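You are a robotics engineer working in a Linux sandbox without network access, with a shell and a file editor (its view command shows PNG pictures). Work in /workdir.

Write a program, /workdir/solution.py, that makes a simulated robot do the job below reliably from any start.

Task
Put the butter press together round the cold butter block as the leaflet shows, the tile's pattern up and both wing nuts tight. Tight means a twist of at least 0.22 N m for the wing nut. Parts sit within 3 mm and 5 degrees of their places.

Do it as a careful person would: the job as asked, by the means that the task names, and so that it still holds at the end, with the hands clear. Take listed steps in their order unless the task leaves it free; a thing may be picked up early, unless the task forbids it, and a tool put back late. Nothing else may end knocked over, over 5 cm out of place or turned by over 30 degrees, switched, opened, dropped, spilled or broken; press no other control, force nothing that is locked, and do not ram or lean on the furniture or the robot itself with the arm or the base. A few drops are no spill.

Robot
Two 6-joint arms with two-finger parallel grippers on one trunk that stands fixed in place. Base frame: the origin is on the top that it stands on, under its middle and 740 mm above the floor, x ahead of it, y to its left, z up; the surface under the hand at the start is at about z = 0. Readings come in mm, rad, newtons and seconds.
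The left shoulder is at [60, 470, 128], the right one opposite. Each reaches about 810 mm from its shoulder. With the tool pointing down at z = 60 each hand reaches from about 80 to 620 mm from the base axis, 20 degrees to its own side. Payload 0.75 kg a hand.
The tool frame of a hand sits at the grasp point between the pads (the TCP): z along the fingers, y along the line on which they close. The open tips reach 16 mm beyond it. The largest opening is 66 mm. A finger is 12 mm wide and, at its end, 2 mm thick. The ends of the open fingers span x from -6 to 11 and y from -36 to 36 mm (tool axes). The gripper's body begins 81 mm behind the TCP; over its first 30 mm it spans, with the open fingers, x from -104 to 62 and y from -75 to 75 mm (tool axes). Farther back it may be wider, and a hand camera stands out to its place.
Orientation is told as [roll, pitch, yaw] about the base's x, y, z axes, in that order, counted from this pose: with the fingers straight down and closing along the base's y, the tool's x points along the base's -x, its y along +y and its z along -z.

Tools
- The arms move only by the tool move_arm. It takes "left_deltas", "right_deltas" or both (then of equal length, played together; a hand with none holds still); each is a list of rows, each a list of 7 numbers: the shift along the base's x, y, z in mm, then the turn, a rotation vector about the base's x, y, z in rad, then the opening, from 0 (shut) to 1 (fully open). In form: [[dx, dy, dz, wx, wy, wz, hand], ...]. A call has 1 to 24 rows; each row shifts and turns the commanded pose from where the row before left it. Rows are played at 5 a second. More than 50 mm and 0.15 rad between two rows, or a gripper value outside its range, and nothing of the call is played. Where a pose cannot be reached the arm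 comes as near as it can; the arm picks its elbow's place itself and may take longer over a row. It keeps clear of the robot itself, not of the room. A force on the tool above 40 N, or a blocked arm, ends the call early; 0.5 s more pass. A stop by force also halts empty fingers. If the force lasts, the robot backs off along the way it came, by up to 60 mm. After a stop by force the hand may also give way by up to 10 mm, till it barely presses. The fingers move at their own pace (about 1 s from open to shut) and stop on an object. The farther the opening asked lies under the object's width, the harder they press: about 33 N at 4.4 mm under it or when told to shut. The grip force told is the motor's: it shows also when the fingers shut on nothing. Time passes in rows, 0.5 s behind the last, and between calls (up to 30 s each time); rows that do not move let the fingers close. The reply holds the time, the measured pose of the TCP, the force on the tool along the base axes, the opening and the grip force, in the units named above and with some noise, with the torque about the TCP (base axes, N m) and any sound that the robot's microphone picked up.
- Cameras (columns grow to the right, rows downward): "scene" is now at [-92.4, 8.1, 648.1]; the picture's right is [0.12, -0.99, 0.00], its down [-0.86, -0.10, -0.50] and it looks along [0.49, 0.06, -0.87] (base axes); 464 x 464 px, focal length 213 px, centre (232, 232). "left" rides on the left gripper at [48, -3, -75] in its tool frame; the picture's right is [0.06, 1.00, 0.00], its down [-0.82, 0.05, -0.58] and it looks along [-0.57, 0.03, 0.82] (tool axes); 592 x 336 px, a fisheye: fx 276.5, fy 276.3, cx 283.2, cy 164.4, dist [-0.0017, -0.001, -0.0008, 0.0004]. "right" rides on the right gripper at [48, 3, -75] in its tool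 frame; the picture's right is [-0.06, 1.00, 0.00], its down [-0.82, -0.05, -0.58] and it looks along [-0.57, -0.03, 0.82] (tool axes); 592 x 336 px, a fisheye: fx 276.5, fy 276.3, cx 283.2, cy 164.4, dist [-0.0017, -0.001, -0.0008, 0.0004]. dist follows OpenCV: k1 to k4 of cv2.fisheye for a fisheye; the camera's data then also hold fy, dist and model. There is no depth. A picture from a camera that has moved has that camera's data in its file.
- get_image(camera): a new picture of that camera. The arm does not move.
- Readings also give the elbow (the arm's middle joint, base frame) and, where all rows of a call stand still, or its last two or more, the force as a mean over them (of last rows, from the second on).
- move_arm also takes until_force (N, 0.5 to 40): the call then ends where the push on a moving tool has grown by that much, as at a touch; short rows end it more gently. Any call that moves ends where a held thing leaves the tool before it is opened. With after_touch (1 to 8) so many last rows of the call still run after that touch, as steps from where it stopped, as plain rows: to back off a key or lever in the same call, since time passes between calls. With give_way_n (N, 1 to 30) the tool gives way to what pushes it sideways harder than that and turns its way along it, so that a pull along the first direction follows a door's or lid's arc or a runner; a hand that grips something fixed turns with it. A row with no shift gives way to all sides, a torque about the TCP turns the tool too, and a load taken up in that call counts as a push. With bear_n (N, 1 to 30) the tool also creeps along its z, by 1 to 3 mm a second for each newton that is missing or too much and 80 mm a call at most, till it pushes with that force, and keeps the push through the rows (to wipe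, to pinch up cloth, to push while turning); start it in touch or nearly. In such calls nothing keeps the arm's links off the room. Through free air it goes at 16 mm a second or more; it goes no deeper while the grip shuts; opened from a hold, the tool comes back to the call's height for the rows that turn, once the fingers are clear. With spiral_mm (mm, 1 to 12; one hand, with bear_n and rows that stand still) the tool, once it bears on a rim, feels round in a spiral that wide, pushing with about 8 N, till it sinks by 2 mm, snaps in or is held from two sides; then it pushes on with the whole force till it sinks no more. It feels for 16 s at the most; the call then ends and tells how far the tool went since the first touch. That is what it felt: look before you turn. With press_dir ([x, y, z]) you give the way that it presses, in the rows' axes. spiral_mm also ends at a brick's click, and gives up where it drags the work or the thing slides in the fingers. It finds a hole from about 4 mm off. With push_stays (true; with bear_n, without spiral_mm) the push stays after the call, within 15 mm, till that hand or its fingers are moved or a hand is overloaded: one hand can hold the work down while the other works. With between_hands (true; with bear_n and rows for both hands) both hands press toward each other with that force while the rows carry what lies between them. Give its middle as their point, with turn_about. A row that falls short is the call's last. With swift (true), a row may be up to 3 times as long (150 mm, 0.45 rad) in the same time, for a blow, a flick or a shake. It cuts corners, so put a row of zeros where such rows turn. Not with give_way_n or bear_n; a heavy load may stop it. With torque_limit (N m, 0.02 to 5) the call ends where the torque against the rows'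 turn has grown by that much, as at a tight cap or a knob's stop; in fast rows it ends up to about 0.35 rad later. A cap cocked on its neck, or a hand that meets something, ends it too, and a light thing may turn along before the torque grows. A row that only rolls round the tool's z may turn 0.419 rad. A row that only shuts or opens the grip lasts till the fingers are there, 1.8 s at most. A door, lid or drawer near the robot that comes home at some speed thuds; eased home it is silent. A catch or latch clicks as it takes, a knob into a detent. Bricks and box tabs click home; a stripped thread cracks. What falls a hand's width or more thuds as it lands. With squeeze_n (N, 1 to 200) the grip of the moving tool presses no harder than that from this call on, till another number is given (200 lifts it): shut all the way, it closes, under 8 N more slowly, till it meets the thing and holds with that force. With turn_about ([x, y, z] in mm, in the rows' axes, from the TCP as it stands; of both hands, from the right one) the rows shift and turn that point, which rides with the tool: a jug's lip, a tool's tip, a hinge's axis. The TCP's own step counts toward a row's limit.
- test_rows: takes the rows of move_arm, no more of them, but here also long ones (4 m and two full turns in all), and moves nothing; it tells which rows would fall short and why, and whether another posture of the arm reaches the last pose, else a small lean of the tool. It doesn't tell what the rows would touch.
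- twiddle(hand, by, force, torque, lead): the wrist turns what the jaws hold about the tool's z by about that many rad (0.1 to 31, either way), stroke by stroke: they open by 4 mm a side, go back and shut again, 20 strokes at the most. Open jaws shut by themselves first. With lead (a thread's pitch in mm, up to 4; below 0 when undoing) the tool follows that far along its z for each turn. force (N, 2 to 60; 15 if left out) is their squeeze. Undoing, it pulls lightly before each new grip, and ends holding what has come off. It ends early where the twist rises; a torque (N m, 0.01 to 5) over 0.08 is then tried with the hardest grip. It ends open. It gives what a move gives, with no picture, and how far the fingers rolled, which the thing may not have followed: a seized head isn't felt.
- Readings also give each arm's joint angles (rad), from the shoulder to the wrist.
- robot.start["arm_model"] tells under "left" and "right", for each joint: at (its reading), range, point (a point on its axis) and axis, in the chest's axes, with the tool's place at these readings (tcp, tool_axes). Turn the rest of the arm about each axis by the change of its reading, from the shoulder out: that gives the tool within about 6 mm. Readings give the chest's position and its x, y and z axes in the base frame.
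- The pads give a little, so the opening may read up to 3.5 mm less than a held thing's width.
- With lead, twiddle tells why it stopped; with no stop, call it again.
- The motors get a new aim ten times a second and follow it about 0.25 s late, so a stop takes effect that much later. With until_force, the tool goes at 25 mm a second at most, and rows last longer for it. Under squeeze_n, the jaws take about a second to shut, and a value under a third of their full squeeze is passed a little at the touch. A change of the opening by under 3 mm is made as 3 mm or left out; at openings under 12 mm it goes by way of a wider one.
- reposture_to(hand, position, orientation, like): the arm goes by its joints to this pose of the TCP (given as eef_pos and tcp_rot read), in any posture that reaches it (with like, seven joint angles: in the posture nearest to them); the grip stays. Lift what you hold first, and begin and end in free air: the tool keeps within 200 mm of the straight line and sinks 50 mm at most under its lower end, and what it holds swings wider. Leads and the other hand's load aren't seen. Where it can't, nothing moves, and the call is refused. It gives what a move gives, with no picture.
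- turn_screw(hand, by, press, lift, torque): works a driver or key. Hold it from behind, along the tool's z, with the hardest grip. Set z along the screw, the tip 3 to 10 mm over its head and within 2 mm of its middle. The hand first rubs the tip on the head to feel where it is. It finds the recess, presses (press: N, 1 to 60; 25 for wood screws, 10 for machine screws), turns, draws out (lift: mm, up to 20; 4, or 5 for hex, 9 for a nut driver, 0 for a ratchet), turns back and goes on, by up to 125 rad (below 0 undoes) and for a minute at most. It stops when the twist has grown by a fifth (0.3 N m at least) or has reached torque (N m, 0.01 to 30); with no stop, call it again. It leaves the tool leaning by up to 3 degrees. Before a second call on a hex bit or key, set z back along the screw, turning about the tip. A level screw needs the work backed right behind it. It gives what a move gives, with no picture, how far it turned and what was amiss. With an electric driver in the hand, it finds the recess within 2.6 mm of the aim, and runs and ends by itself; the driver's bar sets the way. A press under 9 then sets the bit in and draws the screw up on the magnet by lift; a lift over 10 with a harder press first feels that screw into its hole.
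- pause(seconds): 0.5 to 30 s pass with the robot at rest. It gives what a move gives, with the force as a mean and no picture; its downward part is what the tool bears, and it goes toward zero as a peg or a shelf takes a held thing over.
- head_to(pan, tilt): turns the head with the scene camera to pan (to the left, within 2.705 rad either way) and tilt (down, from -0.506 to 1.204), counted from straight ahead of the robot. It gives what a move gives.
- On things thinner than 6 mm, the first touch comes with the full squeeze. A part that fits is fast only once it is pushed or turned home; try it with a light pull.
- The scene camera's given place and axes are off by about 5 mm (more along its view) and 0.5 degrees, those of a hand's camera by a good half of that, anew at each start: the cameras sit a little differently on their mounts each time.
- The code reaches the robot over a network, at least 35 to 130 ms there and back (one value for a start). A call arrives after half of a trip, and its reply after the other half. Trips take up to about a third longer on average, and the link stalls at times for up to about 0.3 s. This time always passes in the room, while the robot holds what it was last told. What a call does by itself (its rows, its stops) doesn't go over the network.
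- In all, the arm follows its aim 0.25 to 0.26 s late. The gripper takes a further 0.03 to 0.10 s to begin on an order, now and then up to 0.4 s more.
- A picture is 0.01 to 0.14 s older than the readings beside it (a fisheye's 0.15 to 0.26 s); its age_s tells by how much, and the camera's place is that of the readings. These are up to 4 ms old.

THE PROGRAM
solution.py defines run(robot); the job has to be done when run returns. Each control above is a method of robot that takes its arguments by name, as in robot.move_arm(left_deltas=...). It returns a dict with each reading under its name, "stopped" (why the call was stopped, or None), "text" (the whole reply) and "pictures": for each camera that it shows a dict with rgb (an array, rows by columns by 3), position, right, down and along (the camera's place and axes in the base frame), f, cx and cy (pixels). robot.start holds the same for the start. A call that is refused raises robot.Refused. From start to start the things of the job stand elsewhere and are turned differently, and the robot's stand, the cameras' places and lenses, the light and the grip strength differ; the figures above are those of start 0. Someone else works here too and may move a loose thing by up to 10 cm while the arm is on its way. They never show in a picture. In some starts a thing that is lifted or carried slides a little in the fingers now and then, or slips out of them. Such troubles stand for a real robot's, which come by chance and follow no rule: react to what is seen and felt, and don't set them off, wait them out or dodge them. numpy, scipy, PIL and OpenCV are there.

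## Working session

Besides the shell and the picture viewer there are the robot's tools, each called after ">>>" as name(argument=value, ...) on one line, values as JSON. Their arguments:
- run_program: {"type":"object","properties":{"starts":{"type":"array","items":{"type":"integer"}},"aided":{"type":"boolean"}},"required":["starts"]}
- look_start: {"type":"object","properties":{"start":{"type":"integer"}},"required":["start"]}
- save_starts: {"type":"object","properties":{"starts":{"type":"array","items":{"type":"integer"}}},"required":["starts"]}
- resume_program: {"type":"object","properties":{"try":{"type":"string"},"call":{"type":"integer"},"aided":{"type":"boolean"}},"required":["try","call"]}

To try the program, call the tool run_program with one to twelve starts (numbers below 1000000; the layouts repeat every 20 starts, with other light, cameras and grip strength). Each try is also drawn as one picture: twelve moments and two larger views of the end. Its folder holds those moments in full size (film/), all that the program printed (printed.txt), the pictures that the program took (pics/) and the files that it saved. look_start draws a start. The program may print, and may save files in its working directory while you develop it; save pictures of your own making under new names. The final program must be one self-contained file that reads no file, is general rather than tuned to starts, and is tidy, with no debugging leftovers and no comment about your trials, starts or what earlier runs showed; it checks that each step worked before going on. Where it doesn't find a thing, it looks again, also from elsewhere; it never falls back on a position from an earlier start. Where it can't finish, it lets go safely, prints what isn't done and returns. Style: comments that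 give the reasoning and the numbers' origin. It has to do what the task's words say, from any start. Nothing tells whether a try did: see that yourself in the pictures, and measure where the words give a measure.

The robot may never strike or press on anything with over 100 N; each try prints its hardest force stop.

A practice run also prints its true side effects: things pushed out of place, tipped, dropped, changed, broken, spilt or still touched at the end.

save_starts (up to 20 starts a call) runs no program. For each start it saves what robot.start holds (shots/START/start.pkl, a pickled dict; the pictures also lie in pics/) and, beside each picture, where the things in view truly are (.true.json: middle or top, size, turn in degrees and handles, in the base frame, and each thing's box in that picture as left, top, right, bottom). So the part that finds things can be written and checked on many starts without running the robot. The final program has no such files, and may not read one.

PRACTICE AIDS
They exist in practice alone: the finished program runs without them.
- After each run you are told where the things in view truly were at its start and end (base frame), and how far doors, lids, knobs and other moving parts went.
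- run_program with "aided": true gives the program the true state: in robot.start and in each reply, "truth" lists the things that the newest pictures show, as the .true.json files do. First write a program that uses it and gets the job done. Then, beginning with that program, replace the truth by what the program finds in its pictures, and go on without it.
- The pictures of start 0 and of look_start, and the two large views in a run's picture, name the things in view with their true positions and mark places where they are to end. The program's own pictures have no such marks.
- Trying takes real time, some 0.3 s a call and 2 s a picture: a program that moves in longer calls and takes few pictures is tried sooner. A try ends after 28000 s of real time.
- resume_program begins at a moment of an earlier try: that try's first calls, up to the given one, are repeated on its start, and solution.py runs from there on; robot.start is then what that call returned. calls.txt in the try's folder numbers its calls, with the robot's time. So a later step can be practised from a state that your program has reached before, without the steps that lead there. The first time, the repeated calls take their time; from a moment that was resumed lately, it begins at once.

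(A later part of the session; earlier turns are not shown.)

```bash
cd /workdir/dev; cat p5_table.py
```

```text
from p4_hand import *  # DEV

# ---------------------------------------------------------------------------
# The table: where things are, and where there is room
# ---------------------------------------------------------------------------

# Views (x, y outward, yaw toward the middle, lean) in which a hand sees every
# spot of its half of the table, and of the middle, at least twice.
VIEWS = [(150, 410, 1.2, -0.3), (190, 370, -0.1, -0.3), (370, 390, -0.6, -0.3), (430, 360, -0.5, -0.3),
         (320, 300, -0.8, -0.3), (280, 200, 0.0, -0.3), (360, 150, 1.0, -0.3), (320, 130, 1.8, -0.3),
         (230, 110, 1.2, -0.3), (250, 160, 0.7, 0.3)]


def column(radius, height):
    return np.array([apply(spin, (radius, 0, z)) for spin in ring(radius // 2) for z in range(0, height + 1, 15)])


# No hand gets at a thing so near to the head's post, or to an arm's foot.
POST_ROOM, FOOT_RADIUS = 90, 122
# Points on that post, round that foot, on the pegs' holder round each of its
# holes, and in the gripper's room.
POST, ARM_FOOT, HOLDER = column(27, 450), column(FOOT_RADIUS, 60), column(16, 15) + (0, 0, 11)
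GRIPPER = np.mgrid[-100:70:20, -70:71:20, -200:20:20].reshape(3, -1).T
GRIPPER = GRIPPER[gripper_depth(GRIPPER, FULL_OPENING) > 0]

# The doubt about the base's pose when a hand comes to it in a new posture.
ROUGHLY = (0.01, 0.01, 0.01, 3, 3, 2)

# A pose for the tool with its cost, the width that it meets there, its opening
# on the way, the pose of the part that it takes, and whether it has to feel
# for the ground.
Grip = namedtuple("Grip", "cost tool width opening place low", defaults=[0, FULL_OPENING, None, False])


def grid(hand, cell, first=-160, last=630):
    """Points on the table, from beyond its middle to a hand's own side."""
    ys = np.sort(hand.outward * np.arange(first, last, cell))
    return np.stack(np.meshgrid(np.arange(40, 640, cell), ys, 0.0, indexing="ij"), -1)[:, :, 0]


def fit_freely(picture, shape, guess, doubt):
    """A fit that owes nothing to its guess."""
    return fit([picture], shape, search([picture], shape, guess, doubt).place, ANY_POSE)


def best_views(pictures, shape, place, count=4):
    """The pictures that show the most of a shape at a pose."""
    worth = {picture: picture.outline(shape, place)[3] / distance(picture.camera, place) ** 2 for picture in pictures}
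    return sorted(pictures, key=worth.get)[-count:]


class Table:
    def __init__(self, robot):
        self.robot, readings = robot, dict(robot.start)
        self.hands = self.right, self.left = [Hand(robot, side, readings) for side in ("right", "left")]
        self.mats, self.leaflet, self.holes = [], None, []
        self.loose, self.placed = [], []
        # Spots where a kind was thought to be, and was not.
        self.blanks = []
        # The tool's poses in all grips and near looks so far. If one of them
        # has to be done again, it is best done from elsewhere.
        self.tried = []
        # Where a part went astray last.
        self.astray = np.zeros(3)
        self.random = np.random.default_rng(0)

    def other(self, hand):
        return self.left if hand is self.right else self.right

    def hand_for(self, kind):
        return self.left if kind.side == "left" else self.right

    def hand_to_fetch(self, part, hand):
        """A hand, unless it can hardly reach a part and the other is nearer."""
        return hand if hand.gap(part.middle) < max(self.other(hand).gap(part.middle), 570) else self.other(hand)

    # -- Room ---------------------------------------------------------------

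    def ground(self, points):
        """The height of what is under points: the table, a mat, or the press."""
        base = flat(self.right.base)
        tops = [(MAT, flat(mat)) for mat in self.mats] + [(SLAB, base)]
        tops += [(part.kind.shape, base @ part.place) for part in self.placed]
        return np.max([np.all(np.abs(apply(inv(place), points) - shape.middle)[..., :2] < shape.half[:2] + 1.5, -1)
                       * (place[2, 3] + shape.middle[2] + shape.half[2]) for shape, place in tops], 0)

    def things(self, hand, *but):
        """The shape and pose of the base and of all parts that are not held."""
        return ([(BASE, hand.base)] + [(part.kind.shape, hand.base @ part.place) for part in self.placed if part not in but]
                + [(part.kind.shape, part.place) for part in self.loose if part not in but])

    def obstacles(self, hand, *but):
        """Points of all that a hand must keep clear of."""
        return np.vstack([apply(place, shape.points[::2]) for shape, place in self.things(hand, *but)]
                         + [HOLDER + hole for hole in self.holes]
                         + [apply(self.leaflet, CARD), POST, ARM_FOOT + hand.shoulder * (1, 1, 0),
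                            apply(self.other(hand).tool, GRIPPER)])

    def trouble(self, hand, tool, opening, obstacles):
        """How much speaks against a pose: up to 5 is nothing to worry about."""
        depth = gripper_depth(apply(inv(tool), obstacles), opening).max()
        corners = apply(tool, BODY_CORNERS)
        depth = max(depth, 5 - np.min(corners[:, 2] - self.ground(corners)))
        again = sum(distance(tool, old) < 10 and np.sum(tool[:3, :3] * old[:3, :3]) > 2.98 for old in self.tried)
        return hand.strain(tool) + 2 * max(depth + 5, 0) + 10 * max(depth, 0) + 5 * again

    def choose(self, hand, grips, *but):
        """The best of some grips, with its trouble added to its cost."""
        obstacles, best = self.obstacles(hand, *but), Grip(np.inf, None)
        for grip in sorted(grips, key=lambda grip: grip.cost):
            if grip.cost < best.cost:
                cost = grip.cost + self.trouble(hand, grip.tool, grip.opening, obstacles)
                best = grip._replace(cost=cost) if cost < best.cost else best
        return best

    def go(self, hand, goal, opening=None):
        """Travels to a pose, as low as 15 mm of room all round allows, so that
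        a load that slips has no long fall."""
        obstacles = self.obstacles(hand)

        def is_clear(tool):
            clear = gripper_depth(apply(inv(tool), obstacles), FULL_OPENING).max() < -15
            if hand.held:
                shape = hand.held.shape
                beyond = np.abs(apply(inv(tool @ hand.grip), obstacles) - shape.middle) - shape.half
                clear &= beyond.max(1).min() > 15
            return clear

        # The boards stand 72 mm high; no loose part is higher, wherever it is.
        height = next((height for height in (90, 125)
                       if all(is_clear(hand.true(aim)) for aim in hand.route(goal, height)[1])), CLEAR_HEIGHT)
        hand.travel(goal, opening, height)

    # -- The first look round -----------------------------------------------

    def view(self, hand, x, y, yaw, lean, vary):
        """Goes to a survey view, or to one somewhat off it."""
        x, y, z, yaw = np.array([x, y, 240, yaw]) + vary * self.random.uniform(-1, 1, 4) * (25, 25, 20, 0.3)
        hand.travel(shift(x, y * hand.outward, z) @ pointing_down(-yaw * hand.outward, lean), FULL_OPENING)

    def sight_base(self, hand, pictures):
        """Sightings of the base. Each one betters the hand's calibration, and
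        with that the guess for the next."""
        hits = [(*scan([picture], BASE, np.eye(4), grid(hand, 4), 1)[0], picture) for picture in pictures]
        views = []
        for _, place, picture in sorted(hits, key=lambda hit: -hit[0]):
            if not views:
                # Both hands must mean the same end of it.
                if self.other(hand).base is not None and (inv(self.other(hand).base) @ place)[0, 0] < 0:
                    place = place @ turn(z=np.pi)
                found = fit_freely(picture, BASE, place, [0.04, 0.04, 0.03, 5, 5, 8])
            else:
                found = fit_freely(picture, BASE, hand.base, [0.015, 0.015, 0.025, 7, 7, 3])
            if found.score > 0.6 and found.share > 0.3:
                views.append(sighting(picture, BASE, found))
                hand.base, = calibrate([hand], [(BASE, views)])
                hand.update(pictures)
        log("base", hand.side, len(views))
        return views

    def sight_mat(self, hand, pictures):
        # The table's corner looks much like one.
        place = best_of(search(best_views(pictures, MAT, place), MAT, place, [0.005, 0.005, 0.03, 4, 4, 2])
                        for _, place in scan(pictures, MAT, np.eye(4), grid(hand, 4, 140), 6)).place
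        fits = {picture: fit_freely(picture, MAT, place, [0.005, 0.005, 0.005, 2, 2, 2]) for picture in pictures}
        return [sighting(picture, MAT, found) for picture, found in fits.items() if found.score > 0.6 and found.share > 0.3]

    def survey(self):
        """Calibrates both hands on the base and the mats, and finds all things."""
        pictures, base, mats = {}, [], []
        for hand in self.hands:
            hand.park()
        for hand in self.hands:
            for vary in (0, 1, 1):
                pictures[hand] = []
                for view in VIEWS:
                    self.view(hand, *view, vary)
                    pictures[hand].append(hand.snap())
                hand.park()
                hand.find_mount(pictures[hand])
                views, mat = self.sight_base(hand, pictures[hand]), self.sight_mat(hand, pictures[hand])
                if len(views) > 1 and len(mat) > 1:
                    break
            else:
                raise Mishap(f"the {hand.side} hand does not find the base and its mat")
            base += views
            mats.append((MAT, mat))
        base, *self.mats = calibrate(self.hands, [(BASE, base), *mats])
        for hand in self.hands:
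            hand.base = base
            hand.update(pictures[hand])
        # The leaflet faces the robot from some 200 mm behind the base.
        guess = shift(x=base[0, 3] + 195)
        views = best_views(sum(pictures.values(), []), LEAFLET, guess, 5)
        found = search(views, LEAFLET, guess, [0.001, 0.001, 0.02, 35, 45, 0.1], 8, 40000)
        self.leaflet = found.place
        log("leaflet", found.score, mm(found.place), "base", mm(base), *[(hand.offsets * 1e3).round() for hand in self.hands])
        for hand in self.hands:
            self.find_parts(hand, pictures[hand])
        self.holes = [part.middle * (1, 1, 0) for part in self.loose if part.kind.shape is PEG]

    # -- Finding parts ------------------------------------------------------

    def missing(self, kind):
        held = sum(hand.held is kind for hand in self.hands)
        return len(kind.seats) - held - sum(part.kind is kind for part in self.loose + self.placed)

    def suspects(self, hand, pictures, kind, rests, known):
        """What looks like a part of a kind in some pictures, as (score, part).
        Known things are blanked out of them first."""
        # The table ends some 140 mm beside the mats.
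        last = max(np.max(hand.outward * apply(mat, MAT.points)[:, 1]) for mat in self.mats) + 130
        shape, ground, found = kind.shape, grid(hand, 2, last=last), []
        ground[..., 2] = self.ground(ground)
        known = [apply(place, other.points[other.points[:, 2] < 70]) for other, place in known]
        for picture, points in product(pictures, [apply(self.leaflet, CARD), *known]):
            picture.free = picture.cover(points)
        pictures = kind.shown(pictures)
        for rest in rests:
            for _, place in scan(pictures, shape, rest, ground, self.missing(kind) + 3, min(kind.alike(rest), 2), kind.tint):
                # A mat's edge tilts a part that lies across it.
                tilt = min(6 / shape.half[0], 0.12)
                views = best_views(pictures, shape, place)
                seen = search(views, shape, place, [tilt, tilt, 0.06, 2, 2, 2], 2, 3000)
                part = Part(kind, seen.place)
                if hand.gap(part.middle) > FOOT_RADIUS and np.hypot(*part.middle[:2]) > POST_ROOM and part.has_colour(views):
                    found.append((seen.score * min(seen.share / 0.6, 1), part))
        # From so far off, a part shows less plainly than from near by.
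        return [(score, part) for score, part in found if score > kind.plain - 0.15]

    def find_parts(self, hand, pictures):
        """Notes the parts that are laid out on a hand's side, the largest first."""
        for kind in sorted(KINDS, key=lambda kind: -kind.shape.half.max()):
            if self.hand_for(kind) is hand:
                rests = [rest for rest, _ in kind.rests][:None if kind.shape in (COLLAR, NUT) else 1]
                suspects = self.suspects(hand, pictures, kind, rests, self.things(hand))
                for _, part in sorted(suspects, key=lambda pair: -pair[0]):
                    if self.missing(kind) and all(np.linalg.norm(part.middle - other.middle) > 22 for other in self.loose):
                        log(" found", kind.name, _, part.middle.round(), slope(part.place), DEV.truth(part))
                        self.loose.append(part)

    def look_for(self, kind):
        """Looks round till a part of a kind is found and borne out from near
        by. What is nearest to where it went astray comes first."""
        near, rests = self.astray, [rest for rest, _ in kind.rests]

        def promise(pair):
            score, part = pair
            blanks = sum(other is kind and np.linalg.norm(spot - part.middle) < 20 for other, spot in self.blanks)
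            return score - 0.25 * blanks - min(np.hypot(*(part.middle - near)[:2]), 400) / 1500

        # It may lie on the table or the base; failing that, on other parts.
        others = [part for part in self.placed if part.kind is not kind]
        for under, hand in product(([], others), sorted(self.hands, key=lambda hand: hand.gap(near))):
            self.other(hand).park()
            pictures, known = [], self.things(hand, *under)[1:]
            for view in sorted(VIEWS, key=lambda view: np.hypot(view[0] - near[0], view[1] * hand.outward - near[1])):
                self.view(hand, *view, vary=1)
                pictures.append(hand.look())
                if len(pictures) in (5, len(VIEWS)):
                    suspects = [pair for pair in self.suspects(hand, pictures, kind, rests, known)
                                if self.hand_to_fetch(pair[1], hand) is hand]
                    for _ in range(min(len(suspects), 2)):
                        score, part = max(suspects, key=promise)
                        log(" suspect", kind.name, score, promise((score, part)), part.middle.round(), slope(part.place), DEV.truth(part))
                        self.blanks.append((kind, part.middle))
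                        if self.inspect(hand, part):
                            return self.loose.append(part)
        raise Mishap(f"a {kind.name} is nowhere to be seen")

    def look_at(self, hand, part, before=None):
        """Goes to where a hand sees a part obliquely and with little in the
        way, from another side than in a picture before."""
        shape, things = part.kind.shape, self.things(hand, part)
        rise = max(part.points[:, 2].max() - part.middle[2] + 45, 55)
        views = []
        for yaw, lean in product(np.arange(16) * np.pi / 8, (0, 0.3, 0.6)):
            tool = shift(*part.middle) @ pointing_down(yaw, lean) @ shift(20, 0, -17 - rise)
            eye = (tool @ hand.mount)[:3, 3]
            points = apply(part.place, shape.edges(apply(inv(part.place), eye))[0][::4])
            hidden = np.any([other.hides(apply(inv(place), points), apply(inv(place), eye)) for other, place in things], 0)
            alike = 20 * max(np.cos(heading(tool) - heading(before.read)) + 0.2, 0) if before else 0
            views += [Grip(lean + 20 * hidden.mean() + alike + higher / 4, shift(z=higher) @ tool) for higher in (0, 100)]
        self.tried.append(self.choose(hand, views).tool)
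        self.go(hand, self.tried[-1], FULL_OPENING)

    def inspect(self, hand, part):
        """Finds just how a loose part lies, from near by and from two sides.
        Tells whether it is there."""
        kind, shape, pictures = part.kind, part.kind.shape, []
        for _ in range(2):
            self.look_at(hand, part, *pictures)
            pictures.append(hand.look())
            pictures[-1].others = self.things(hand, part)
        pictures, tilt = kind.shown(pictures), min(4 / shape.half[0], 0.12)
        found = search(pictures, shape, part.place, [tilt, tilt, tilt, 4, 4, 3])
        if shape in (COLLAR, NUT) or found.score < kind.plain:
            turns = [spin @ rest for rest, _ in kind.rests
                     for spin in ring(16 // kind.alike(rest) + 1, 2 * np.pi / kind.alike(rest))]
            found = best_of([found, orient(pictures, shape, part.middle, turns, [0.12, 0.12, 0.12, 5, 5, 4])])
        for picture in pictures: DEV.draw(self, picture, shape, found.place)  # DEV
        log(" seen", found.score, (apply(found.place, shape.middle) - part.middle).round(), "slope", slope(found.place), DEV.truth(Part(kind, found.place)))
        if found.score < kind.plain or not Part(kind, found.place).has_colour(pictures):
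            return False
        part.place = found.place
        # A slope is an error of the fit if the ground is even, or if it is slight.
        if slope(part.place) < (0.35 if np.ptp(self.ground(part.points)) == 0 else 2.5 / shape.half[0]):
            part.place = shift(*part.middle) @ turn(z=heading(part.place)) @ shift(*-shape.middle)
        return True

    def lose(self, part):
        self.loose.remove(part)
        self.blanks.append((part.kind, part.middle))
        self.astray = part.middle
        raise Mishap(f"the {part.kind.name} is not where it was")

    # -- Looking at the press -----------------------------------------------

    def load(self, hand):
        """The pose of what a hand holds, counted from the base."""
        return inv(hand.base) @ hand.tool @ hand.grip

    def hide(self, picture, but=None):
        """Tells a picture what stands in the way, all but a part or a hand's load."""
        base = picture.hand.base
        picture.others = [(BASE, base)] + [(part.kind.shape, base @ part.place) for part in self.placed if part is not but]
        picture.others += [(hand.held.shape, base @ self.load(hand)) for hand in self.hands if hand.held and hand is not but]
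        return picture

    def single_out_base(self, picture):
        """Readies a picture for finding the base, and returns the shape to
        look for. The bar hides much of the base, so it has to stand in for that."""
        bar = next((part for part in self.placed if part.kind.shape is BAR), None)
        self.hide(picture, bar).others.pop(0)
        return BASE_AND_BAR if bar else BASE

    def see_base(self, hand, doubt=(0.006, 0.006, 0.008, 2, 2, 1.5)):
        """Takes a picture, and from it where the base is for this hand."""
        picture = hand.look()
        shape = self.single_out_base(picture)
        found = search([picture], shape, hand.base, doubt)
        for widen in (4, 10):
            if found.score < 0.6:
                rough = search([picture], shape, hand.base, np.multiply(doubt, [1, 1, widen, widen, widen, 1]), 8)
                moved = search([picture], shape, rough.place, doubt)
                found = moved if moved.score > found.score + 0.12 else found
        if found.score < 0.6 or distance(found.place, hand.base) > 4: log("  base", hand.side, found.score, mm(inv(hand.base) @ found.place))  # DEV
        DEV.draw(self, picture, shape, found.place)  # DEV
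        if found.score < 0.38:
            raise Mishap("the base is not where it was")
        hand.base = found.place
        return picture

    def find_base(self):
        """Looks for the base from above, wherever it may have got to."""
        for hand in self.hands:
            self.other(hand).park()
            for view in VIEWS[::-1]:
                self.view(hand, *view, vary=1)
                picture, known = hand.look(), hand.base
                for _, place in [(0, known)] + scan([picture], BASE, np.eye(4), grid(hand, 4), 2):
                    hand.base = place @ turn(z=np.pi * ((inv(known) @ place)[0, 0] < 0))
                    found = search([picture], self.single_out_base(picture), hand.base, [0.01, 0.01, 0.04, 5, 5, 2])
                    hand.base = known
                    if found.score > 0.62 and found.share > 0.2:
                        return self.base_moved(hand, found.place)
        raise Mishap("the base is nowhere to be seen")

    def base_moved(self, hand, place):
        self.other(hand).base = flat(place @ inv(hand.base) @ self.other(hand).base)
        hand.base = place
```

```bash
cd /workdir/dev; sed -n 1,340p p6_job.py
```

```text
from p5_table import *  # DEV

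# ---------------------------------------------------------------------------
# The job
# ---------------------------------------------------------------------------

ATTEMPTS = 8
# A push of 2 N finds a rim, and is too light to turn a part in the fingers.
FEEL = dict(bear_n=2.0, press_dir=[0, 0, -1])
# A full grip on the very edge of a part shoots it away like a pip.
GENTLE = 12
# The costs of a grip at which the fingers come within about 2 mm of something
# else, and at which the room that they need is 12 mm short.
CRAMPED, HOPELESS = 30, 160
# The offsets across the wiggle, in mm, at which a part is tried in turn.
ACROSS = (0, -1.2, 1.5, 0, 3, -2.2, 1.5, 0)
# The fingers turn a nut by its hub. Once that slips, they catch its wings.
ON_HUB = tips(x=-4, z=5)
# The twist to be read on a tight nut, in N m. The task asks for 0.22; the
# reading holds some 0.1 of the wrist's friction, and peaks of 0.4 come and go.
TIGHT = 0.7


def screwed(angle):
    """How a nut moves when it is turned clockwise."""
    return shift(z=-PITCH * angle / (2 * np.pi)) @ turn(z=-angle)


class Job(Table):

    # -- Sliding the base to where both arms reach all of it ----------------

    def awkward(self, base):
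        """Beyond 520 mm from its shoulder a hand can hardly point down, and
        the gripper needs room between the near rod and the post."""
        far = [self.hand_for(kind).gap((base @ seat)[:, 3]) - 520 for kind in KINDS for seat in kind.seats]
        near = [135 - np.linalg.norm(apply(base, (i * ROD_X, 0, 0))[:2]) for i in BOTH]
        return np.sum(np.square(np.maximum(far + near + near, 0))) / 50

    def plan_slide(self):
        """The hand, its grip, and the poses of the base on a clear way to the
        best free spot; nothing if that is hardly better than where it is."""
        start = flat(self.right.base)
        points = np.vstack([part.points[::3] for part in self.loose] + [apply(mat, MAT.points) for mat in self.mats]
                           + [apply(self.leaflet, CARD[CARD[:, 2] < 30]), POST[POST[:, 2] < 10]])

        def crowded(base):
            room = np.max(np.abs(apply(inv(base), points)[:, :2]) - BASE.half[:2], 1).min()
            return max(18 - room, 0) ** 2 / 10

        goal = min((shift(x, y) @ turn(z=yaw) for x, y, yaw in product(
            range(200, 251, 10), range(-10, 61, 10), np.arange(-0.5, 0, 0.1))),
            key=lambda base: self.awkward(base) + crowded(base))
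        log("slide", self.awkward(start), "->", self.awkward(goal), crowded(goal), mm(goal))
        if self.awkward(start) < self.awkward(goal) + 15:
            return None
        plans = []
        for detour, flip in product(np.linspace(0, 1, 100), ring(2)):
            x, y, yaw = detour * self.random.uniform(-1, 1, 3) * (70, 70, 0.7)
            via = shift(x, y) @ between(start, goal @ flip, 0.5) @ turn(z=yaw)
            path = []
            for a, b in ((start, via), (via, goal @ flip)):
                count = int(max(distance(a, b) / 12, abs(heading(inv(a) @ b)) / 0.08)) + 1
                path += [between(a, b, (i + 1) / count) for i in range(count)]
            plans.append((len(path) / 3 + sum(map(crowded, path)), path))
        _, path = min(plans, key=lambda plan: plan[0])
        # The fingers go into the two slots, leaning so that the body passes the rods.
        hand, grip = min(product(self.hands, [flip @ tips(z=23, lean=0.19) for flip in ring(2)]),
                         key=lambda pair: max(pair[0].strain(base @ pair[1]) for base in [start, *path]))
        log(" plan", _, len(path), hand.side, max(hand.strain(base @ grip) for base in [start, *path]))
        return hand, grip, path

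    def slide_base(self):
        for _ in range(3):
            plan = self.plan_slide()
            if plan is None:
                break
            self.drag(*plan)
        for hand in self.hands:
            hand.base = hand.base @ turn(z=np.pi * (hand.base[0, 0] < 0))
        if self.awkward(self.right.base) > 150:
            raise Mishap("the base does not come within reach")

    def drag(self, hand, grip, path):
        self.other(hand).park()
        self.go(hand, shift(z=45) @ hand.base @ grip, 62)
        self.see_base(hand)
        if distance(hand.base, path[0]) > 30:
            raise Mishap("the base has been moved")
        hand.settle(shift(z=14) @ hand.base @ grip, within=1, tries=3)
        hand.play([hand.command(shift(z=-1.5) @ hand.base @ grip)], pace=5, still=2)
        log(" at grip", mm(inv(hand.base @ grip) @ hand.tool), hand.force)
        hand.play([], 0, still=6, squeeze_n=200)
        hand.aim, grip = hand.read(), inv(hand.base) @ hand.tool
        # The soft arm trails by up to 50 mm, so the command takes a lead. In z
        # the lead takes a little of the base's weight.
        lead, now = np.zeros(4), hand.base
        for wanted in path + path[-1:] * 3:
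            if hand.width < 50:
                break
            lead[2] += np.clip(0.4 * (hand.force[2] + 5), -3, 4)
            hand.play([hand.command(shift(*lead[:3]) @ wanted @ turn(z=lead[3]) @ grip)], pace=8, still=1)
            now = hand.tool @ inv(grip)
            lead += 0.6 * np.r_[wanted[:2, 3] - now[:2, 3], 0, heading(inv(now) @ wanted)]
        log(" dragged", mm(inv(wanted) @ now), lead, hand.force, hand.width)
        self.base_moved(hand, flat(now))
        hand.play([hand.command(shift(z=3) @ hand.base @ grip)], pace=10, still=2)
        hand.play([], 62, still=4)
        hand.slide((0, 0, 60), FULL_OPENING, pace=8)
        # The base slips in the fingers, by up to 0.2 rad and 15 mm.
        before = hand.base
        for doubt in ([0.001, 0.001, 0.12, 10, 6, 0.1], [0.01, 0.01, 0.02, 3, 3, 1.5]):
            self.see_base(hand, doubt)
        seen, hand.base = hand.base, before
        self.base_moved(hand, seen)
        log(" base now", mm(seen), DEV.truth(None))

    # -- Taking a part ------------------------------------------------------

    def above_ground(self, tool, *widths):
        """A pose, raised as far as the fingertips need while they close."""
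        corners = apply(tool, [finger(TIP_CORNERS, side, width) for side in BOTH for width in widths])
        return shift(z=max(np.max(self.ground(corners) + 0.5 - corners[..., 2]), 0)) @ tool

    def final_grips(self, part):
        """Grips that take a part the way it is put in."""
        kind = part.kind
        if slope(part.place) < 0.8:
            for spin in ring(kind.symmetry):
                tool = part.place @ spin @ kind.grip
                raised = self.above_ground(tool, kind.width, kind.opening)
                yield Grip(distance(tool, raised) + 10 * abs(tool[2, 1]), raised, kind.width, kind.opening, part.place @ spin)

    def turning_grips(self, part, urge):
        """Grips that pinch a part at some lean, to set it down at another. The
        greater the urge, the more it counts that this gets it nearer to upright."""
        kind, leans = part.kind, np.arange(-0.9, 0.91, 0.1)
        ups = np.array([pointing_down(0, lean)[2, :3] for lean in leans])
        for ends in apply(part.place, np.reshape(kind.pinches, (-1, 2, 3))):
            for a, b in (ends, ends[::-1]):
                width = np.linalg.norm(b - a)
                x, y, z = (b - a) / width
                for roll, lean in product([0, z / 2, z], leans) if abs(z) < 0.45 else ():
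                    # The tips' lower corner goes 8 mm below the pinch, if it can.
                    attitude = turn(z=np.arctan2(-x, y)) @ turn(x=roll) @ pointing_down(0, lean)
                    tool = shift(*(a + b) / 2 - (0, 0, 8)) @ attitude @ shift(-4 - np.clip(10 * lean, -5, 5), 0, -17)
                    raised = self.above_ground(tool, width, width + 5)
                    depth = 9.5 - distance(tool, raised) - abs(z - roll) * width / 2
                    left_to_do = np.min(kind.unrest(ups @ (inv(tool) @ part.place)[:3, :3]) + 3 * leans ** 2)
                    yield Grip(max(4 - depth, 0) ** 2 / 2 + 25 * abs(z - roll) + urge * left_to_do + lean ** 2,
                               raised, width, width + kind.room, part.place, depth < 5)

    def grasp(self, hand, part, grip):
        kind, shape = part.kind, part.kind.shape
        self.tried.append(grip.tool)
        self.go(hand, shift(z=32) @ grip.tool, min(grip.opening + 10, FULL_OPENING))
        hand.settle(shift(z=20) @ grip.tool, within=1.5, tries=3)
        # A last look from the very posture of the grip. It tells little of depth.
        picture = hand.look()
        picture.others = self.things(hand, part)
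        found = search(kind.shown([picture]), shape, grip.place, [0.01, 0.01, 0.01, 1.5, 1.5, 1.5])
        DEV.draw(self, picture, shape, found.place)  # DEV
        moved = shift(*(apply(found.place, shape.middle) - part.middle) * (1, 1, 0.5))
        log(" near", found.score, moved[:3, 3])
        if found.score < kind.plain - 0.1:
            self.lose(part)
        part.place, tool = moved @ grip.place, moved @ grip.tool
        hand.play(hand.line(hand.aim, hand.command(tool)), grip.opening, pace=8, still=2, until_force=18)
        if grip.low:
            hand.play([], grip.width + 5, still=2)
            hand.play([], still=3, **FEEL)
            hand.slide((0, 0, 2), still=0)
        at = mm(inv(tool) @ hand.tool)  # DEV
        hand.play([], 0, still=8, squeeze_n=min(kind.squeeze, GENTLE) if grip.low else kind.squeeze)
        log(" shut", hand.width, at, hand.force)
        if hand.width < 4:
            self.lose(part)
        if abs(hand.width + 1 - grip.width) > 5:
            raise Mishap(f"the fingers did not close on the {kind.name}")
        self.loose.remove(part)
        hand.held, hand.grip, hand.span = kind, inv(tool) @ part.place, hand.width
        hand.hold(inv(hand.tool) @ part.place)
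        hand.rise(35)

    def free_spot(self, hand):
        """A spot with room for the load and the fingers, on even ground and
        within easy reach. Pale parts show best on a mat, and only what lies
        between the mats is sure to be table."""
        radius = np.linalg.norm(hand.held.shape.half)
        rims = np.vstack([apply(mat, MAT.points)[:, :2] for mat in self.mats])
        spots, sides = grid(hand, 15).reshape(-1, 3), ConvexHull(rims).equations
        spots = spots[np.all(spots[:, :2] @ sides[:, :2].T + sides[:, 2] < -radius / 2, 1)]
        spots[:, 2] = self.ground(spots)
        room = KDTree(self.obstacles(hand)[:, :2]).query(spots[:, :2])[0] - radius
        to_edge = KDTree(rims).query(spots[:, :2])[0]
        off = np.abs(np.linalg.norm((spots - hand.shoulder)[:, :2], axis=1) - 350)
        cost = (4 * np.maximum(30 - room, 0) - np.minimum(room, 100) / 2 + 3 * np.maximum(radius + 10 - to_edge, 0)
                + (off / 25) ** 2 + 40 * (spots[:, 2] == 0))
        return spots[cost.argmin()]

    def lay_down(self, hand):
        """Sets the load down on a free spot: upright if the arm can lean far
        enough, else lying across the arm, ready for the next grip."""
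        kind, shape = hand.held, hand.held.shape
        picture = hand.look()
        found = search([picture], shape, hand.tool @ hand.grip, [0.06, 0.06, 0.06, 2, 2, 2])
        DEV.draw(self, picture, shape, found.place)  # DEV
        log(" in hand", found.score, mm(inv(hand.tool @ hand.grip) @ found.place))
        if found.score > 0.55:
            hand.grip = inv(hand.tool) @ found.place
        spot = self.free_spot(hand)
        outward, opening, grips = (spot - hand.shoulder)[:2], hand.width + 2 + kind.room, []
        for yaw, lean in product(np.arange(16) * np.pi / 8, np.arange(-1, 1.01, 0.04)):
            part = Part(kind, pointing_down(yaw, lean) @ hand.grip)
            down = shift(*spot - (*part.middle[:2], part.points[:, 2].min()))
            tool = self.above_ground(down @ pointing_down(yaw, lean), hand.width, opening)
            cost = kind.unrest(part.place[2, :3]) + 5 * abs(part.place[:2, 2] @ outward) / np.linalg.norm(outward)
            grips.append(Grip(cost + distance(tool, down), tool, hand.width, opening))
        cost, tool, *_ = self.choose(hand, grips)
        part = Part(kind, tool @ hand.grip)
        log(" lay", cost, spot, "slope", slope(part.place), "lean", np.arcsin(-tool[2, 0]))
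        self.go(hand, shift(z=25) @ tool)
        hand.settle(shift(z=10) @ tool, within=2, tries=2)
        hand.held = None
        self.loose.append(part)
        hand.play([hand.command(shift(z=-0.5) @ tool)], pace=4, still=2)
        hand.play([], hand.width + 8, still=5)
        hand.play([], opening, still=2)
        hand.rise(40)
        return part

    def best_grip(self, hand, part, urge, *gone):
        """The best grip on a part, were some others gone, and whether it is
        the one for putting it in."""
        final = self.choose(hand, self.final_grips(part), part, *gone)
        turning = self.choose(hand, self.turning_grips(part, urge) if final.cost > 10 else [], part, *gone)
        log(" grips", final.cost, turning.cost, turning.width, turning.low, *[other.kind.name for other in gone])
        return (final, True) if final.cost < turning.cost + 10 else (turning, False)

    def pick(self, hand, part, may_make_room=True):
        """Takes a part the way it is put in. If need be, it first moves a
        neighbour out of the way, or turns the part over."""
        for urge in range(1, 7):
            if not self.inspect(hand, part):
                self.lose(part)
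            grip, is_final = self.best_grip(hand, part, urge)
            if grip.cost > CRAMPED + 10 * urge and may_make_room:
                costs = {other: self.best_grip(hand, part, urge, other)[0].cost for other in self.loose
                         if other is not part and np.linalg.norm(other.middle - part.middle) < 160}
                if min(costs.values(), default=np.inf) < grip.cost - 20:
                    self.pick(hand, min(costs, key=costs.get), False)
                    self.lay_down(hand)
                    continue
            if grip.cost > HOPELESS:
                break
            self.grasp(hand, part, grip)
            if is_final:
                return
            part = self.lay_down(hand)
        raise Mishap(f"there is no grip on the {part.kind.name}")

    # -- Putting a part in --------------------------------------------------

    def watch(self, hand):
        """Brings a hand to where it sees the press obliquely, from its side."""
        views = [Grip(10 * abs(angle - 0.95), flat(hand.base) @ turn(z=-angle * hand.outward) @ tips(x=-185, z=60, lean=0.7))
                 for angle in (0.75, 0.95, 1.15)]
        view = self.choose(hand, views).tool
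        if distance(hand.tool, view) > 20:
            self.go(hand, view, FULL_OPENING)
            hand.slide((0, 0, 0))
            self.see_base(hand, ROUGHLY)

    def measure(self, hand, low=False):
        """Sees where the base is, and how the load sits in the fingers. A
        hand's own camera sees the boards edge on, so the other one helps."""
        kind = hand.held
        if hand.has_lost():
            raise Mishap(f"the {kind.name} has slipped")
        # From low down, fingers and parts hide too much of the base.
        picture = hand.look() if low and kind.own_eye else self.see_base(hand, [0.002, 0.002, 0.006, 1.5, 1.5, 0.5])
        if not kind.own_eye:
            picture = self.see_base(self.other(hand))
            mask_fingers(picture, picture.hand.base @ inv(hand.base) @ hand.tool, hand.width)
        # The pads centre the load, so the doubt lies in the plane between them;
        # but a nut can spin on its round hub.
        base, doubt = picture.hand.base, np.array([0.006, 0.06, 0.12 if kind.shape is NUT else 0.006, 3, 0.3, 2])
        found = search([self.hide(picture, hand)], kind.shape, base @ self.load(hand), doubt)
        if found.score < 0.65:
            slid = search([picture], kind.shape, base @ self.load(hand), 3 * doubt, 8)
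            found = slid if slid.score > found.score + 0.1 else found
        DEV.draw(self, picture, kind.shape, found.place)  # DEV
        grip = inv(hand.tool) @ hand.base @ inv(base) @ found.place
        log(" held", found.score, found.share, mm(inv(hand.grip) @ grip))
        if found.score > kind.plain and found.share > 0.2:
            hand.hold(grip)

    def over(self, hand, seat):
        """The load's pose, counted from its seat."""
        return inv(seat) @ self.load(hand)

    def feel_in(self, hand, seat, lean, sweep):
        """Rests the leaning load on the rim and wiggles it till it sinks. The
        wiggle is wider than the arm's play, and sets it upright on the way."""
        kind = hand.held
        hand.play([], still=4, **FEEL)
        log(" press", mm(self.over(hand, seat)), hand.force)
        foot = flat(hand.base) @ shift(*(inv(hand.base) @ hand.tool @ hand.foot)[:3, 3])
        middle, hand.aim = inv(foot) @ hand.tool, hand.read()

        def height():
            return self.over(hand, seat)[2, 3]

        def wiggle(row, size=1):
            x, y, spin = size * np.sin(2 * np.pi * row / np.array([48, -12, 8]))
            back = lean * np.clip(row / 12 - 1, 0, 1)
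            return hand.command(foot @ shift(*sweep * (x, y))
                                @ turn(back[1], -back[0], min(2 / kind.shape.half[0], 0.04) * spin) @ middle)

        row, before = 0, 0
        trace = []  # DEV
        while height() > kind.loose and row < 32 + 2 * (kind.entry - kind.loose):
            before = height()
            hand.play([wiggle(row + i + 1) for i in range(6)], **FEEL)
            row += 6
            trace.append(f"{height():.1f}({self.over(hand, seat)[0, 3]:.1f},{self.over(hand, seat)[1, 3]:.1f})")  # DEV
            while kind.loose < height() < before - 5:
                before, row = height(), max(row, 24)
                hand.play([wiggle(row, 0)], still=4, **FEEL)
                trace.append(f"d{height():.1f}")  # DEV
        # What is in is let down rather than dropped.
        before = max(before, kind.loose + 1)
        while kind.drop < height() < before - 1:
            before = height()
            hand.play([wiggle(24, 0)], still=1 + 2 * (before > 12), **FEEL)
            trace.append(f"h{height():.1f}/{hand.force[2]:.0f}")  # DEV
        log("  ", *trace)
        # The arm gives by 1 mm for 2 N; the command comes up by as much.
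        hand.play([shift(z=max(hand.force[2], 0) / 2) @ wiggle(24, 0)], pace=3, still=1)
        hand.aim = hand.read()
```

```bash
cd /workdir/dev; sed -n 340,670p p6_job.py
```

```text
        hand.aim = hand.read()

    def put(self, hand, seat):
        kind, obstacles = hand.held, self.obstacles(hand)
        # Outward from the middle of the press, or else toward the shoulder.
        outward = np.where(seat[:2, 3], np.sign(seat[:2, 3]), (-1, hand.outward))
        lean = outward * kind.lean

        def tool_at(seat, height, across=0.0):
            return (hand.base @ shift(*outward * np.add(kind.aside, (0, across)), height) @ shift(*seat[:3, 3])
                    @ turn(-lean[1], lean[0]) @ pose(seat[:3, :3]) @ inv(hand.grip))

        seat = min((seat @ spin for spin in ring(kind.turns)),
                   key=lambda seat: self.trouble(hand, tool_at(seat, kind.loose), kind.width + 4, obstacles))
        # A part that goes down past others keeps off them at first. It does so
        # along the arm, so that the shoulder need not swing back afterwards.
        along = (hand.base @ seat)[:2, 3] - hand.shoulder[:2]
        passes = kind.hover > kind.entry + 10
        off = shift(*3.5 * passes * np.sign(along @ hand.base[:2, 1] * outward[1]) * along / np.linalg.norm(along))
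        self.go(hand, tool_at(seat, kind.hover + 15))
        for across in ACROSS:
            hand.settle(tool_at(seat, kind.hover + 3), within=2, tries=2)
            self.measure(hand)
            hand.settle(off @ tool_at(seat, kind.hover, across), within=0.8)
            if passes:
                for tool in (off @ tool_at(seat, kind.entry + 22, across), tool_at(seat, kind.entry + 4, across)):
                    hand.aim = between(hand.aim, hand.read(), 0.7)
                    hand.play([hand.command(tool)], pace=8, still=2)
            log(" hover", across, mm(self.over(hand, seat)))
            if np.hypot(*self.over(hand, seat)[:2, 3]) > 12:
                raise Mishap(f"the {kind.name} sits too askew in the fingers to reach its place")
            self.feel_in(hand, seat, lean, outward * kind.sweep)
            log(" ->", mm(self.over(hand, seat)))
            # The part may have slid up in the fingers instead of going down.
            if self.over(hand, seat)[2, 3] < kind.loose + 3:
                self.measure(hand, low=True)
            place = self.over(hand, seat)
            highest = place[2, 3] + np.abs(place[2, :2]) @ kind.shape.half[:2]
            if highest < kind.loose + 3 and np.hypot(*place[:2, 3]) < (5 if lean.any() else 1.6):
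                break
            hand.rise(kind.hover + 3 - place[2, 3])
        else:
            raise Mishap(f"the {kind.name} does not go in")
        # The fingers open wide only when they are clear of the neighbours.
        hand.held, self.astray = None, hand.tool[:3, 3]
        hand.play([], kind.width + 4, still=5)
        hand.rise(18, pace=5)
        hand.slide((0, 0, 30), still=0)
        if not self.sits(hand, kind, seat):
            raise Mishap(f"the {kind.name} is not in its place")

    def sits(self, hand, kind, seat):
        """Whether a part is seen in its seat, if need be from a second side.
        One that is seen beside or above it is noted as loose."""
        pictures, shape = [], kind.shape
        spin = 0.3 if shape is NUT else 0.02
        for _ in range(2):
            self.look_at(hand, Part(kind, hand.base @ seat), *pictures)
            picture = self.hide(self.see_base(hand, ROUGHLY))
            picture.camera = inv(hand.base) @ picture.camera
            picture.others = [(other, inv(hand.base) @ place) for other, place in picture.others]
            pictures.append(picture)
            found = search(pictures, shape, seat, [0.02, 0.02, spin, 1.5, 1.5, 2])
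            if found.score < 0.7:
                high = search(pictures, shape, shift(z=10) @ seat, [0.08, 0.08, max(spin, 0.05), 4, 4, 8], 8)
                found = high if high.score > found.score + 0.1 and high.place[2, 3] > seat[2, 3] - 3 else found
            for picture in pictures: DEV.draw(self, picture, shape, found.place)  # DEV
            miss = inv(seat @ shift(*shape.middle)) @ found.place @ shift(*shape.middle)
            log(" sits", found.score, found.share, mm(miss), DEV.truth(Part(kind, hand.base @ found.place)))
            # A part that has missed its seat rests at least 8 mm higher with
            # one end. Only the butter has nothing to guide it sideways.
            down = miss[2, 3] + np.abs(miss[2, :2]) @ shape.half[:2] < 5 and slope(miss) < 0.15
            if found.score > kind.seated and down and np.hypot(*miss[:2, 3]) < (3.5 if any(kind.sweep) else 2.5):
                self.placed.append(Part(kind, shift(*seat[:3, 3]) @ turn(z=heading(found.place))))
                return True
        if found.score > kind.seated:
            self.loose.append(Part(kind, hand.base @ found.place))
        return False

    def fetch(self, kind):
        """Takes up a part of a kind, and returns the hand that holds it."""
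        while self.missing(kind):
            self.look_for(kind)
        # First what lies on the press, then what is nearest.
        hand = self.hand_for(kind)
        part = min((part for part in self.loose if part.kind is kind),
                   key=lambda part: hand.gap(part.middle) - 1000 * (distance(part.place, hand.base) < 150))
        hand = self.hand_to_fetch(part, hand)
        self.other(hand).park() if kind.own_eye else self.watch(self.other(hand))
        self.pick(hand, part)
        return hand

    def fit_part(self, kind, seat):
        log("==", kind.name, seat[:2, 3], "call", self.robot.n, "t", self.right.readings["t"])
        hand = self.hand_for(kind)
        if self.missing(kind) and np.linalg.norm(self.astray - (hand.base @ seat)[:3, 3]) < 120:
            # What was lost over its seat may have fallen into it.
            self.other(hand).park()
            if self.sits(hand, kind, seat):
                return
        self.put(self.fetch(kind), seat)

    # -- The butter in its box ----------------------------------------------

    def see_butter(self, hand):
        """How far the butter is off the middle. Seen from straight above, none
        of its edges is behind a board."""
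        butter = next(part for part in self.placed if part.kind.shape is BUTTER)
        views = [Grip(5 * (lean + 0.5), flat(hand.base) @ shift(z=255) @ pointing_down(yaw, lean) @ shift(*-hand.mount[:3, 3]))
                 for yaw in (0, np.pi) for lean in (-0.5, -0.4)]
        self.go(hand, self.choose(hand, views).tool, FULL_OPENING)
        hand.slide((0, 0, 0))
        picture = self.hide(self.see_base(hand, ROUGHLY), butter)
        found = search([picture], BUTTER, hand.base @ butter.place, [0.003, 0.003, 0.02, 2.5, 2.5, 0.3])
        DEV.draw(self, picture, BUTTER, found.place)  # DEV
        log(" butter", found.score, found.share, mm(inv(hand.base) @ found.place), DEV.butter())
        if found.score < 0.5:
            raise Mishap("the butter is not seen in its box")
        return (found.place - hand.base)[:3, 3] * (1, 1, 0)

    def draw_butter(self, hand, step):
        """Draws the butter along by its top, which sticks to the fingertips
        more than it does to the tile. Only the wrist moves: its friction is
        worth 1 mm at the tips, and that of the shoulder 5 mm."""
        over = self.choose(hand, [Grip(0, hand.base @ spin @ tips(z=BUTTER_TOP + 6), opening=20) for spin in ring(2)]).tool
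        self.go(hand, shift(z=20) @ over, 20)
        hand.settle(over, within=1.5, tries=2)
        hand.play([], still=6, **FEEL)
        hand.aim, start, length = hand.read(), (hand.tool @ hand.foot)[:3, 3], np.linalg.norm(step)
        wrist = shift(*apply(hand.aim, (0, 0, -WRIST_TO_TCP)))
        swing = wrist @ turn(*0.003 * np.cross(hand.aim[:3, 2], step / length)) @ inv(wrist)
        trace = []  # DEV
        for _ in range(14):
            hand.play([swing @ hand.aim])
            trace.append(((hand.tool @ hand.foot)[:3, 3] - start).round(1))  # DEV
            if ((hand.tool @ hand.foot)[:3, 3] - start) @ step / length > 0.8 * length:
                break
        log("  drawn", step, *trace[-2:], len(trace), hand.force)
        hand.rise(20, pace=4)

    def centre_butter(self):
        """The boards have shoved the butter about on their way in, and the bar
        may add 1 mm to that."""
        self.right.park()
        for allowed in (1.3, 1.3, 1.5, 1.5, 1.8, 1.8):
            miss = self.see_butter(self.left)
            if np.linalg.norm(miss) < allowed:
                return
            self.draw_butter(self.left, -miss)
        raise Mishap("the butter does not come to the middle")

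    # -- The wing nuts ------------------------------------------------------

    def see_nut(self, hand, nut, spin):
        """Sees how a nut is turned. Its height follows from that, and better
        than from the picture. Returns how far the base has been dragged."""
        picture, guess = self.hide(hand.look(), nut), hand.base @ nut.place
        found = search([picture], NUT, guess, [0.01, 0.01, spin, 1.5, 1.5, 2])
        if found.score < 0.6:
            wide = orient([picture], NUT, apply(guess, NUT.middle), ring(8, np.pi), [0.02, 0.02, 0.2, 4, 4, 4])
            found = wide if wide.score > found.score + 0.05 else found
        DEV.draw(self, picture, NUT, found.place)  # DEV
        log("  nut", found.score, mm(inv(guess) @ found.place)[2:], nut.place[2, 3] - COLLAR_TOP, DEV.truth(Part(nut.kind, found.place)))
        if found.score < 0.45:
            raise Mishap("a wing nut is not seen on its rod")
        drift = found.place[:2, 3] - guess[:2, 3]
        hand.base = shift(*drift) @ hand.base
        nut.place = nut.place @ screwed(QUARTER - (heading(inv(guess) @ found.place) + QUARTER) % np.pi)
        return drift

    def stroke(self, hand, nut, angle):
        """Turns the nut that a hand holds. Tells whether it has become tight."""
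        first = hand.wrist
        snug = hand.roll(angle, 0.3 if nut.place[2, 3] > COLLAR_TOP + 1.5 else 0.1,
                         sink=-screwed(angle)[2, 3], torque_limit=0.12)
        log(" stroke", angle, hand.wrist - first, hand.width, hand.force, hand.twist, snug)
        trace = []  # DEV
        # Small steps, since the soft wrist winds up by some 4 N m a radian.
        for _ in range(snug * int((first + angle + 0.25 - hand.wrist) / 0.05)):
            hand.roll(0.05, 0.06, still=2)
            trace.append(f"{hand.wrist - first:.2f}:{hand.twist:.2f}/{hand.width:.1f}{hand.readings.pop('sound', '')}")  # DEV
            if hand.twist > TIGHT:
                break
        if trace: log("  ", *trace)  # DEV
        tight = snug and hand.twist > TIGHT
        nut.place = nut.place @ screwed(hand.wrist - first)
        if snug:
            hand.roll(-0.1, 0.06)
        return tight

    def screw(self, nut, lowest=None):
        """Turns a nut down in half turns till it is tight, or at a height."""
        log("== screw", lowest, "call", self.robot.n, "t", self.right.readings["t"])
        hand = self.hand_for(nut.kind)
        self.find_base()
        self.other(hand).park()
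        obstacles, bias = self.obstacles(hand, nut), np.zeros(3)

        def tool_at(wrist):
            tool = shift(*bias) @ hand.base @ nut.place @ ON_HUB
            return tool @ turn(z=wrist - hand.joints(tool)[5])

        def start():
            """The wrist's angle at which the fingers are square to the wings."""
            return end - np.pi - 0.3 + (hand.joints(hand.base @ nut.place @ ON_HUB)[5] - end + 0.3) % np.pi

        # All strokes end at the wrist's angle that leaves the most room.
        end = min(np.arange(0.6, 2.7, 0.2), key=lambda end: sum(
            self.trouble(hand, tool_at(end - back), 56, obstacles) for back in np.linspace(0, 3.4, 8)))
        self.go(hand, shift(z=40) @ tool_at(start()), 60)
        self.see_base(hand, ROUGHLY)
        self.see_nut(hand, nut, 0.15)
        for _ in range(26):
            if abs(start() - hand.wrist) > 0.5:
                hand.roll(start() - hand.wrist, 0.4, still=2)
            hand.play([hand.command(tool_at(start()))], 56, pace=8, still=1)
            # Far out, friction may hold the arm 6 mm too high or too low.
            if distance(hand.tool, tool_at(start())) > 2.5:
                log("  resettle", mm(inv(tool_at(start())) @ hand.tool))
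                hand.settle(tool_at(start()), rise=6, within=1.2, tries=3)
            hand.play([], 0, still=5, squeeze_n=200)
            if abs(hand.width - 16) > 3:
                # Lower down is the wider collar, and higher up the thinner rod.
                log("  missed", hand.width)
                bias[2] += 3 * np.sign(hand.width - 16)
                hand.play([], 56, still=4)
                self.see_nut(hand, nut, 0.3)
                continue
            left = (nut.place[2, 3] - lowest) * 2 * np.pi / PITCH if lowest else np.inf
            done = left < end - hand.wrist + 0.5
            done |= self.stroke(hand, nut, np.clip(left, 0, end - hand.wrist))
            hand.play([], 56, still=4)
            if done:
                self.see_nut(hand, nut, 0.4)
                return hand.rise(35)
            hand.roll(start() - hand.wrist, 0.4, still=2)
            # A hand that turns beside the rod's axis drags the base along.
            bias[:2] -= 0.4 * self.see_nut(hand, nut, 0.1)
            hand.aim = between(hand.aim, hand.read(), 0.8)
        raise Mishap("a wing nut does not get tight")

    def tighten(self, first, second):
        """One nut alone would only rock the bar, so the first stops at its
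        height. Then they take turns till one of them hardly gives any more."""
        self.persist(self.screw, first, COLLAR_TOP - 0.2)
        for nut in (second, first) * 4:
            before = nut.place[2, 3]
            self.persist(self.screw, nut)
            log(" gave", before - nut.place[2, 3])
            if before - nut.place[2, 3] < PITCH / 8:
                return
        raise Mishap("the wing nuts do not stay tight")

    # -- The whole ----------------------------------------------------------

    def recover(self):
        """After a mishap: frees and lifts the hands, and lays down their loads."""
        for hand in self.hands:
            hand.aim = hand.read()
            if hand.held:
                hand.play([], still=5)
            if hand.has_lost():
                hand.held, self.astray = None, hand.tool[:3, 3]
            if not hand.held:
                hand.play([], hand.width + 10, still=4)
            if hand.tool[2, 3] < 170:
                hand.rise(min(170 - hand.tool[2, 3], 80))
        for hand in self.hands:
            if hand.held:
                self.lay_down(hand)

    def persist(self, step, *arguments):
        """Does a step, and does it again after each mishap."""
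        for attempt in range(ATTEMPTS):
            try:
                if attempt:
                    self.recover()
                if attempt and self.mats:
                    self.find_base()
                return step(*arguments)
            except Mishap as mishap:
                print(f"Trouble: {mishap}.")
        raise Mishap("too many attempts have failed")

    def assemble(self):
        self.persist(self.survey)
        DEV.save("survey", self)  # DEV
        self.persist(self.slide_base)
        DEV.save("slid", self)  # DEV
        for kind in KINDS:
            if kind.shape is BAR:
                self.persist(self.centre_butter)
            for seat in kind.seats:
                self.persist(self.fit_part, kind, seat)
                DEV.save(f"{len(self.placed)}", self)  # DEV
        self.tighten(*self.placed[-2:])

    def left_to_do(self):
        counts = {kind.name: len(kind.seats) - sum(part.kind is kind for part in self.placed) for kind in KINDS}
        return [f"putting in {count} x {name}" for name, count in counts.items() if count] + ["tightening the wing nuts"]

    def withdraw(self):
        """Lays down what is still held, and takes both hands clear."""
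        for _ in range(3):
            try:
                self.recover()
                for hand in self.hands:
                    hand.park()
                return
            except Mishap as mishap:
                print(f"Trouble: {mishap}.")
        print("The hands could not be taken clear.")


def run(robot):
    job = Job(robot)
    try:
        job.assemble()
        print("The butter press is together, and both wing nuts are tight.")
    except Mishap as mishap:
        print(f"Giving up: {mishap}. Not done: {', '.join(job.left_to_do())}.")
    job.withdraw()
```

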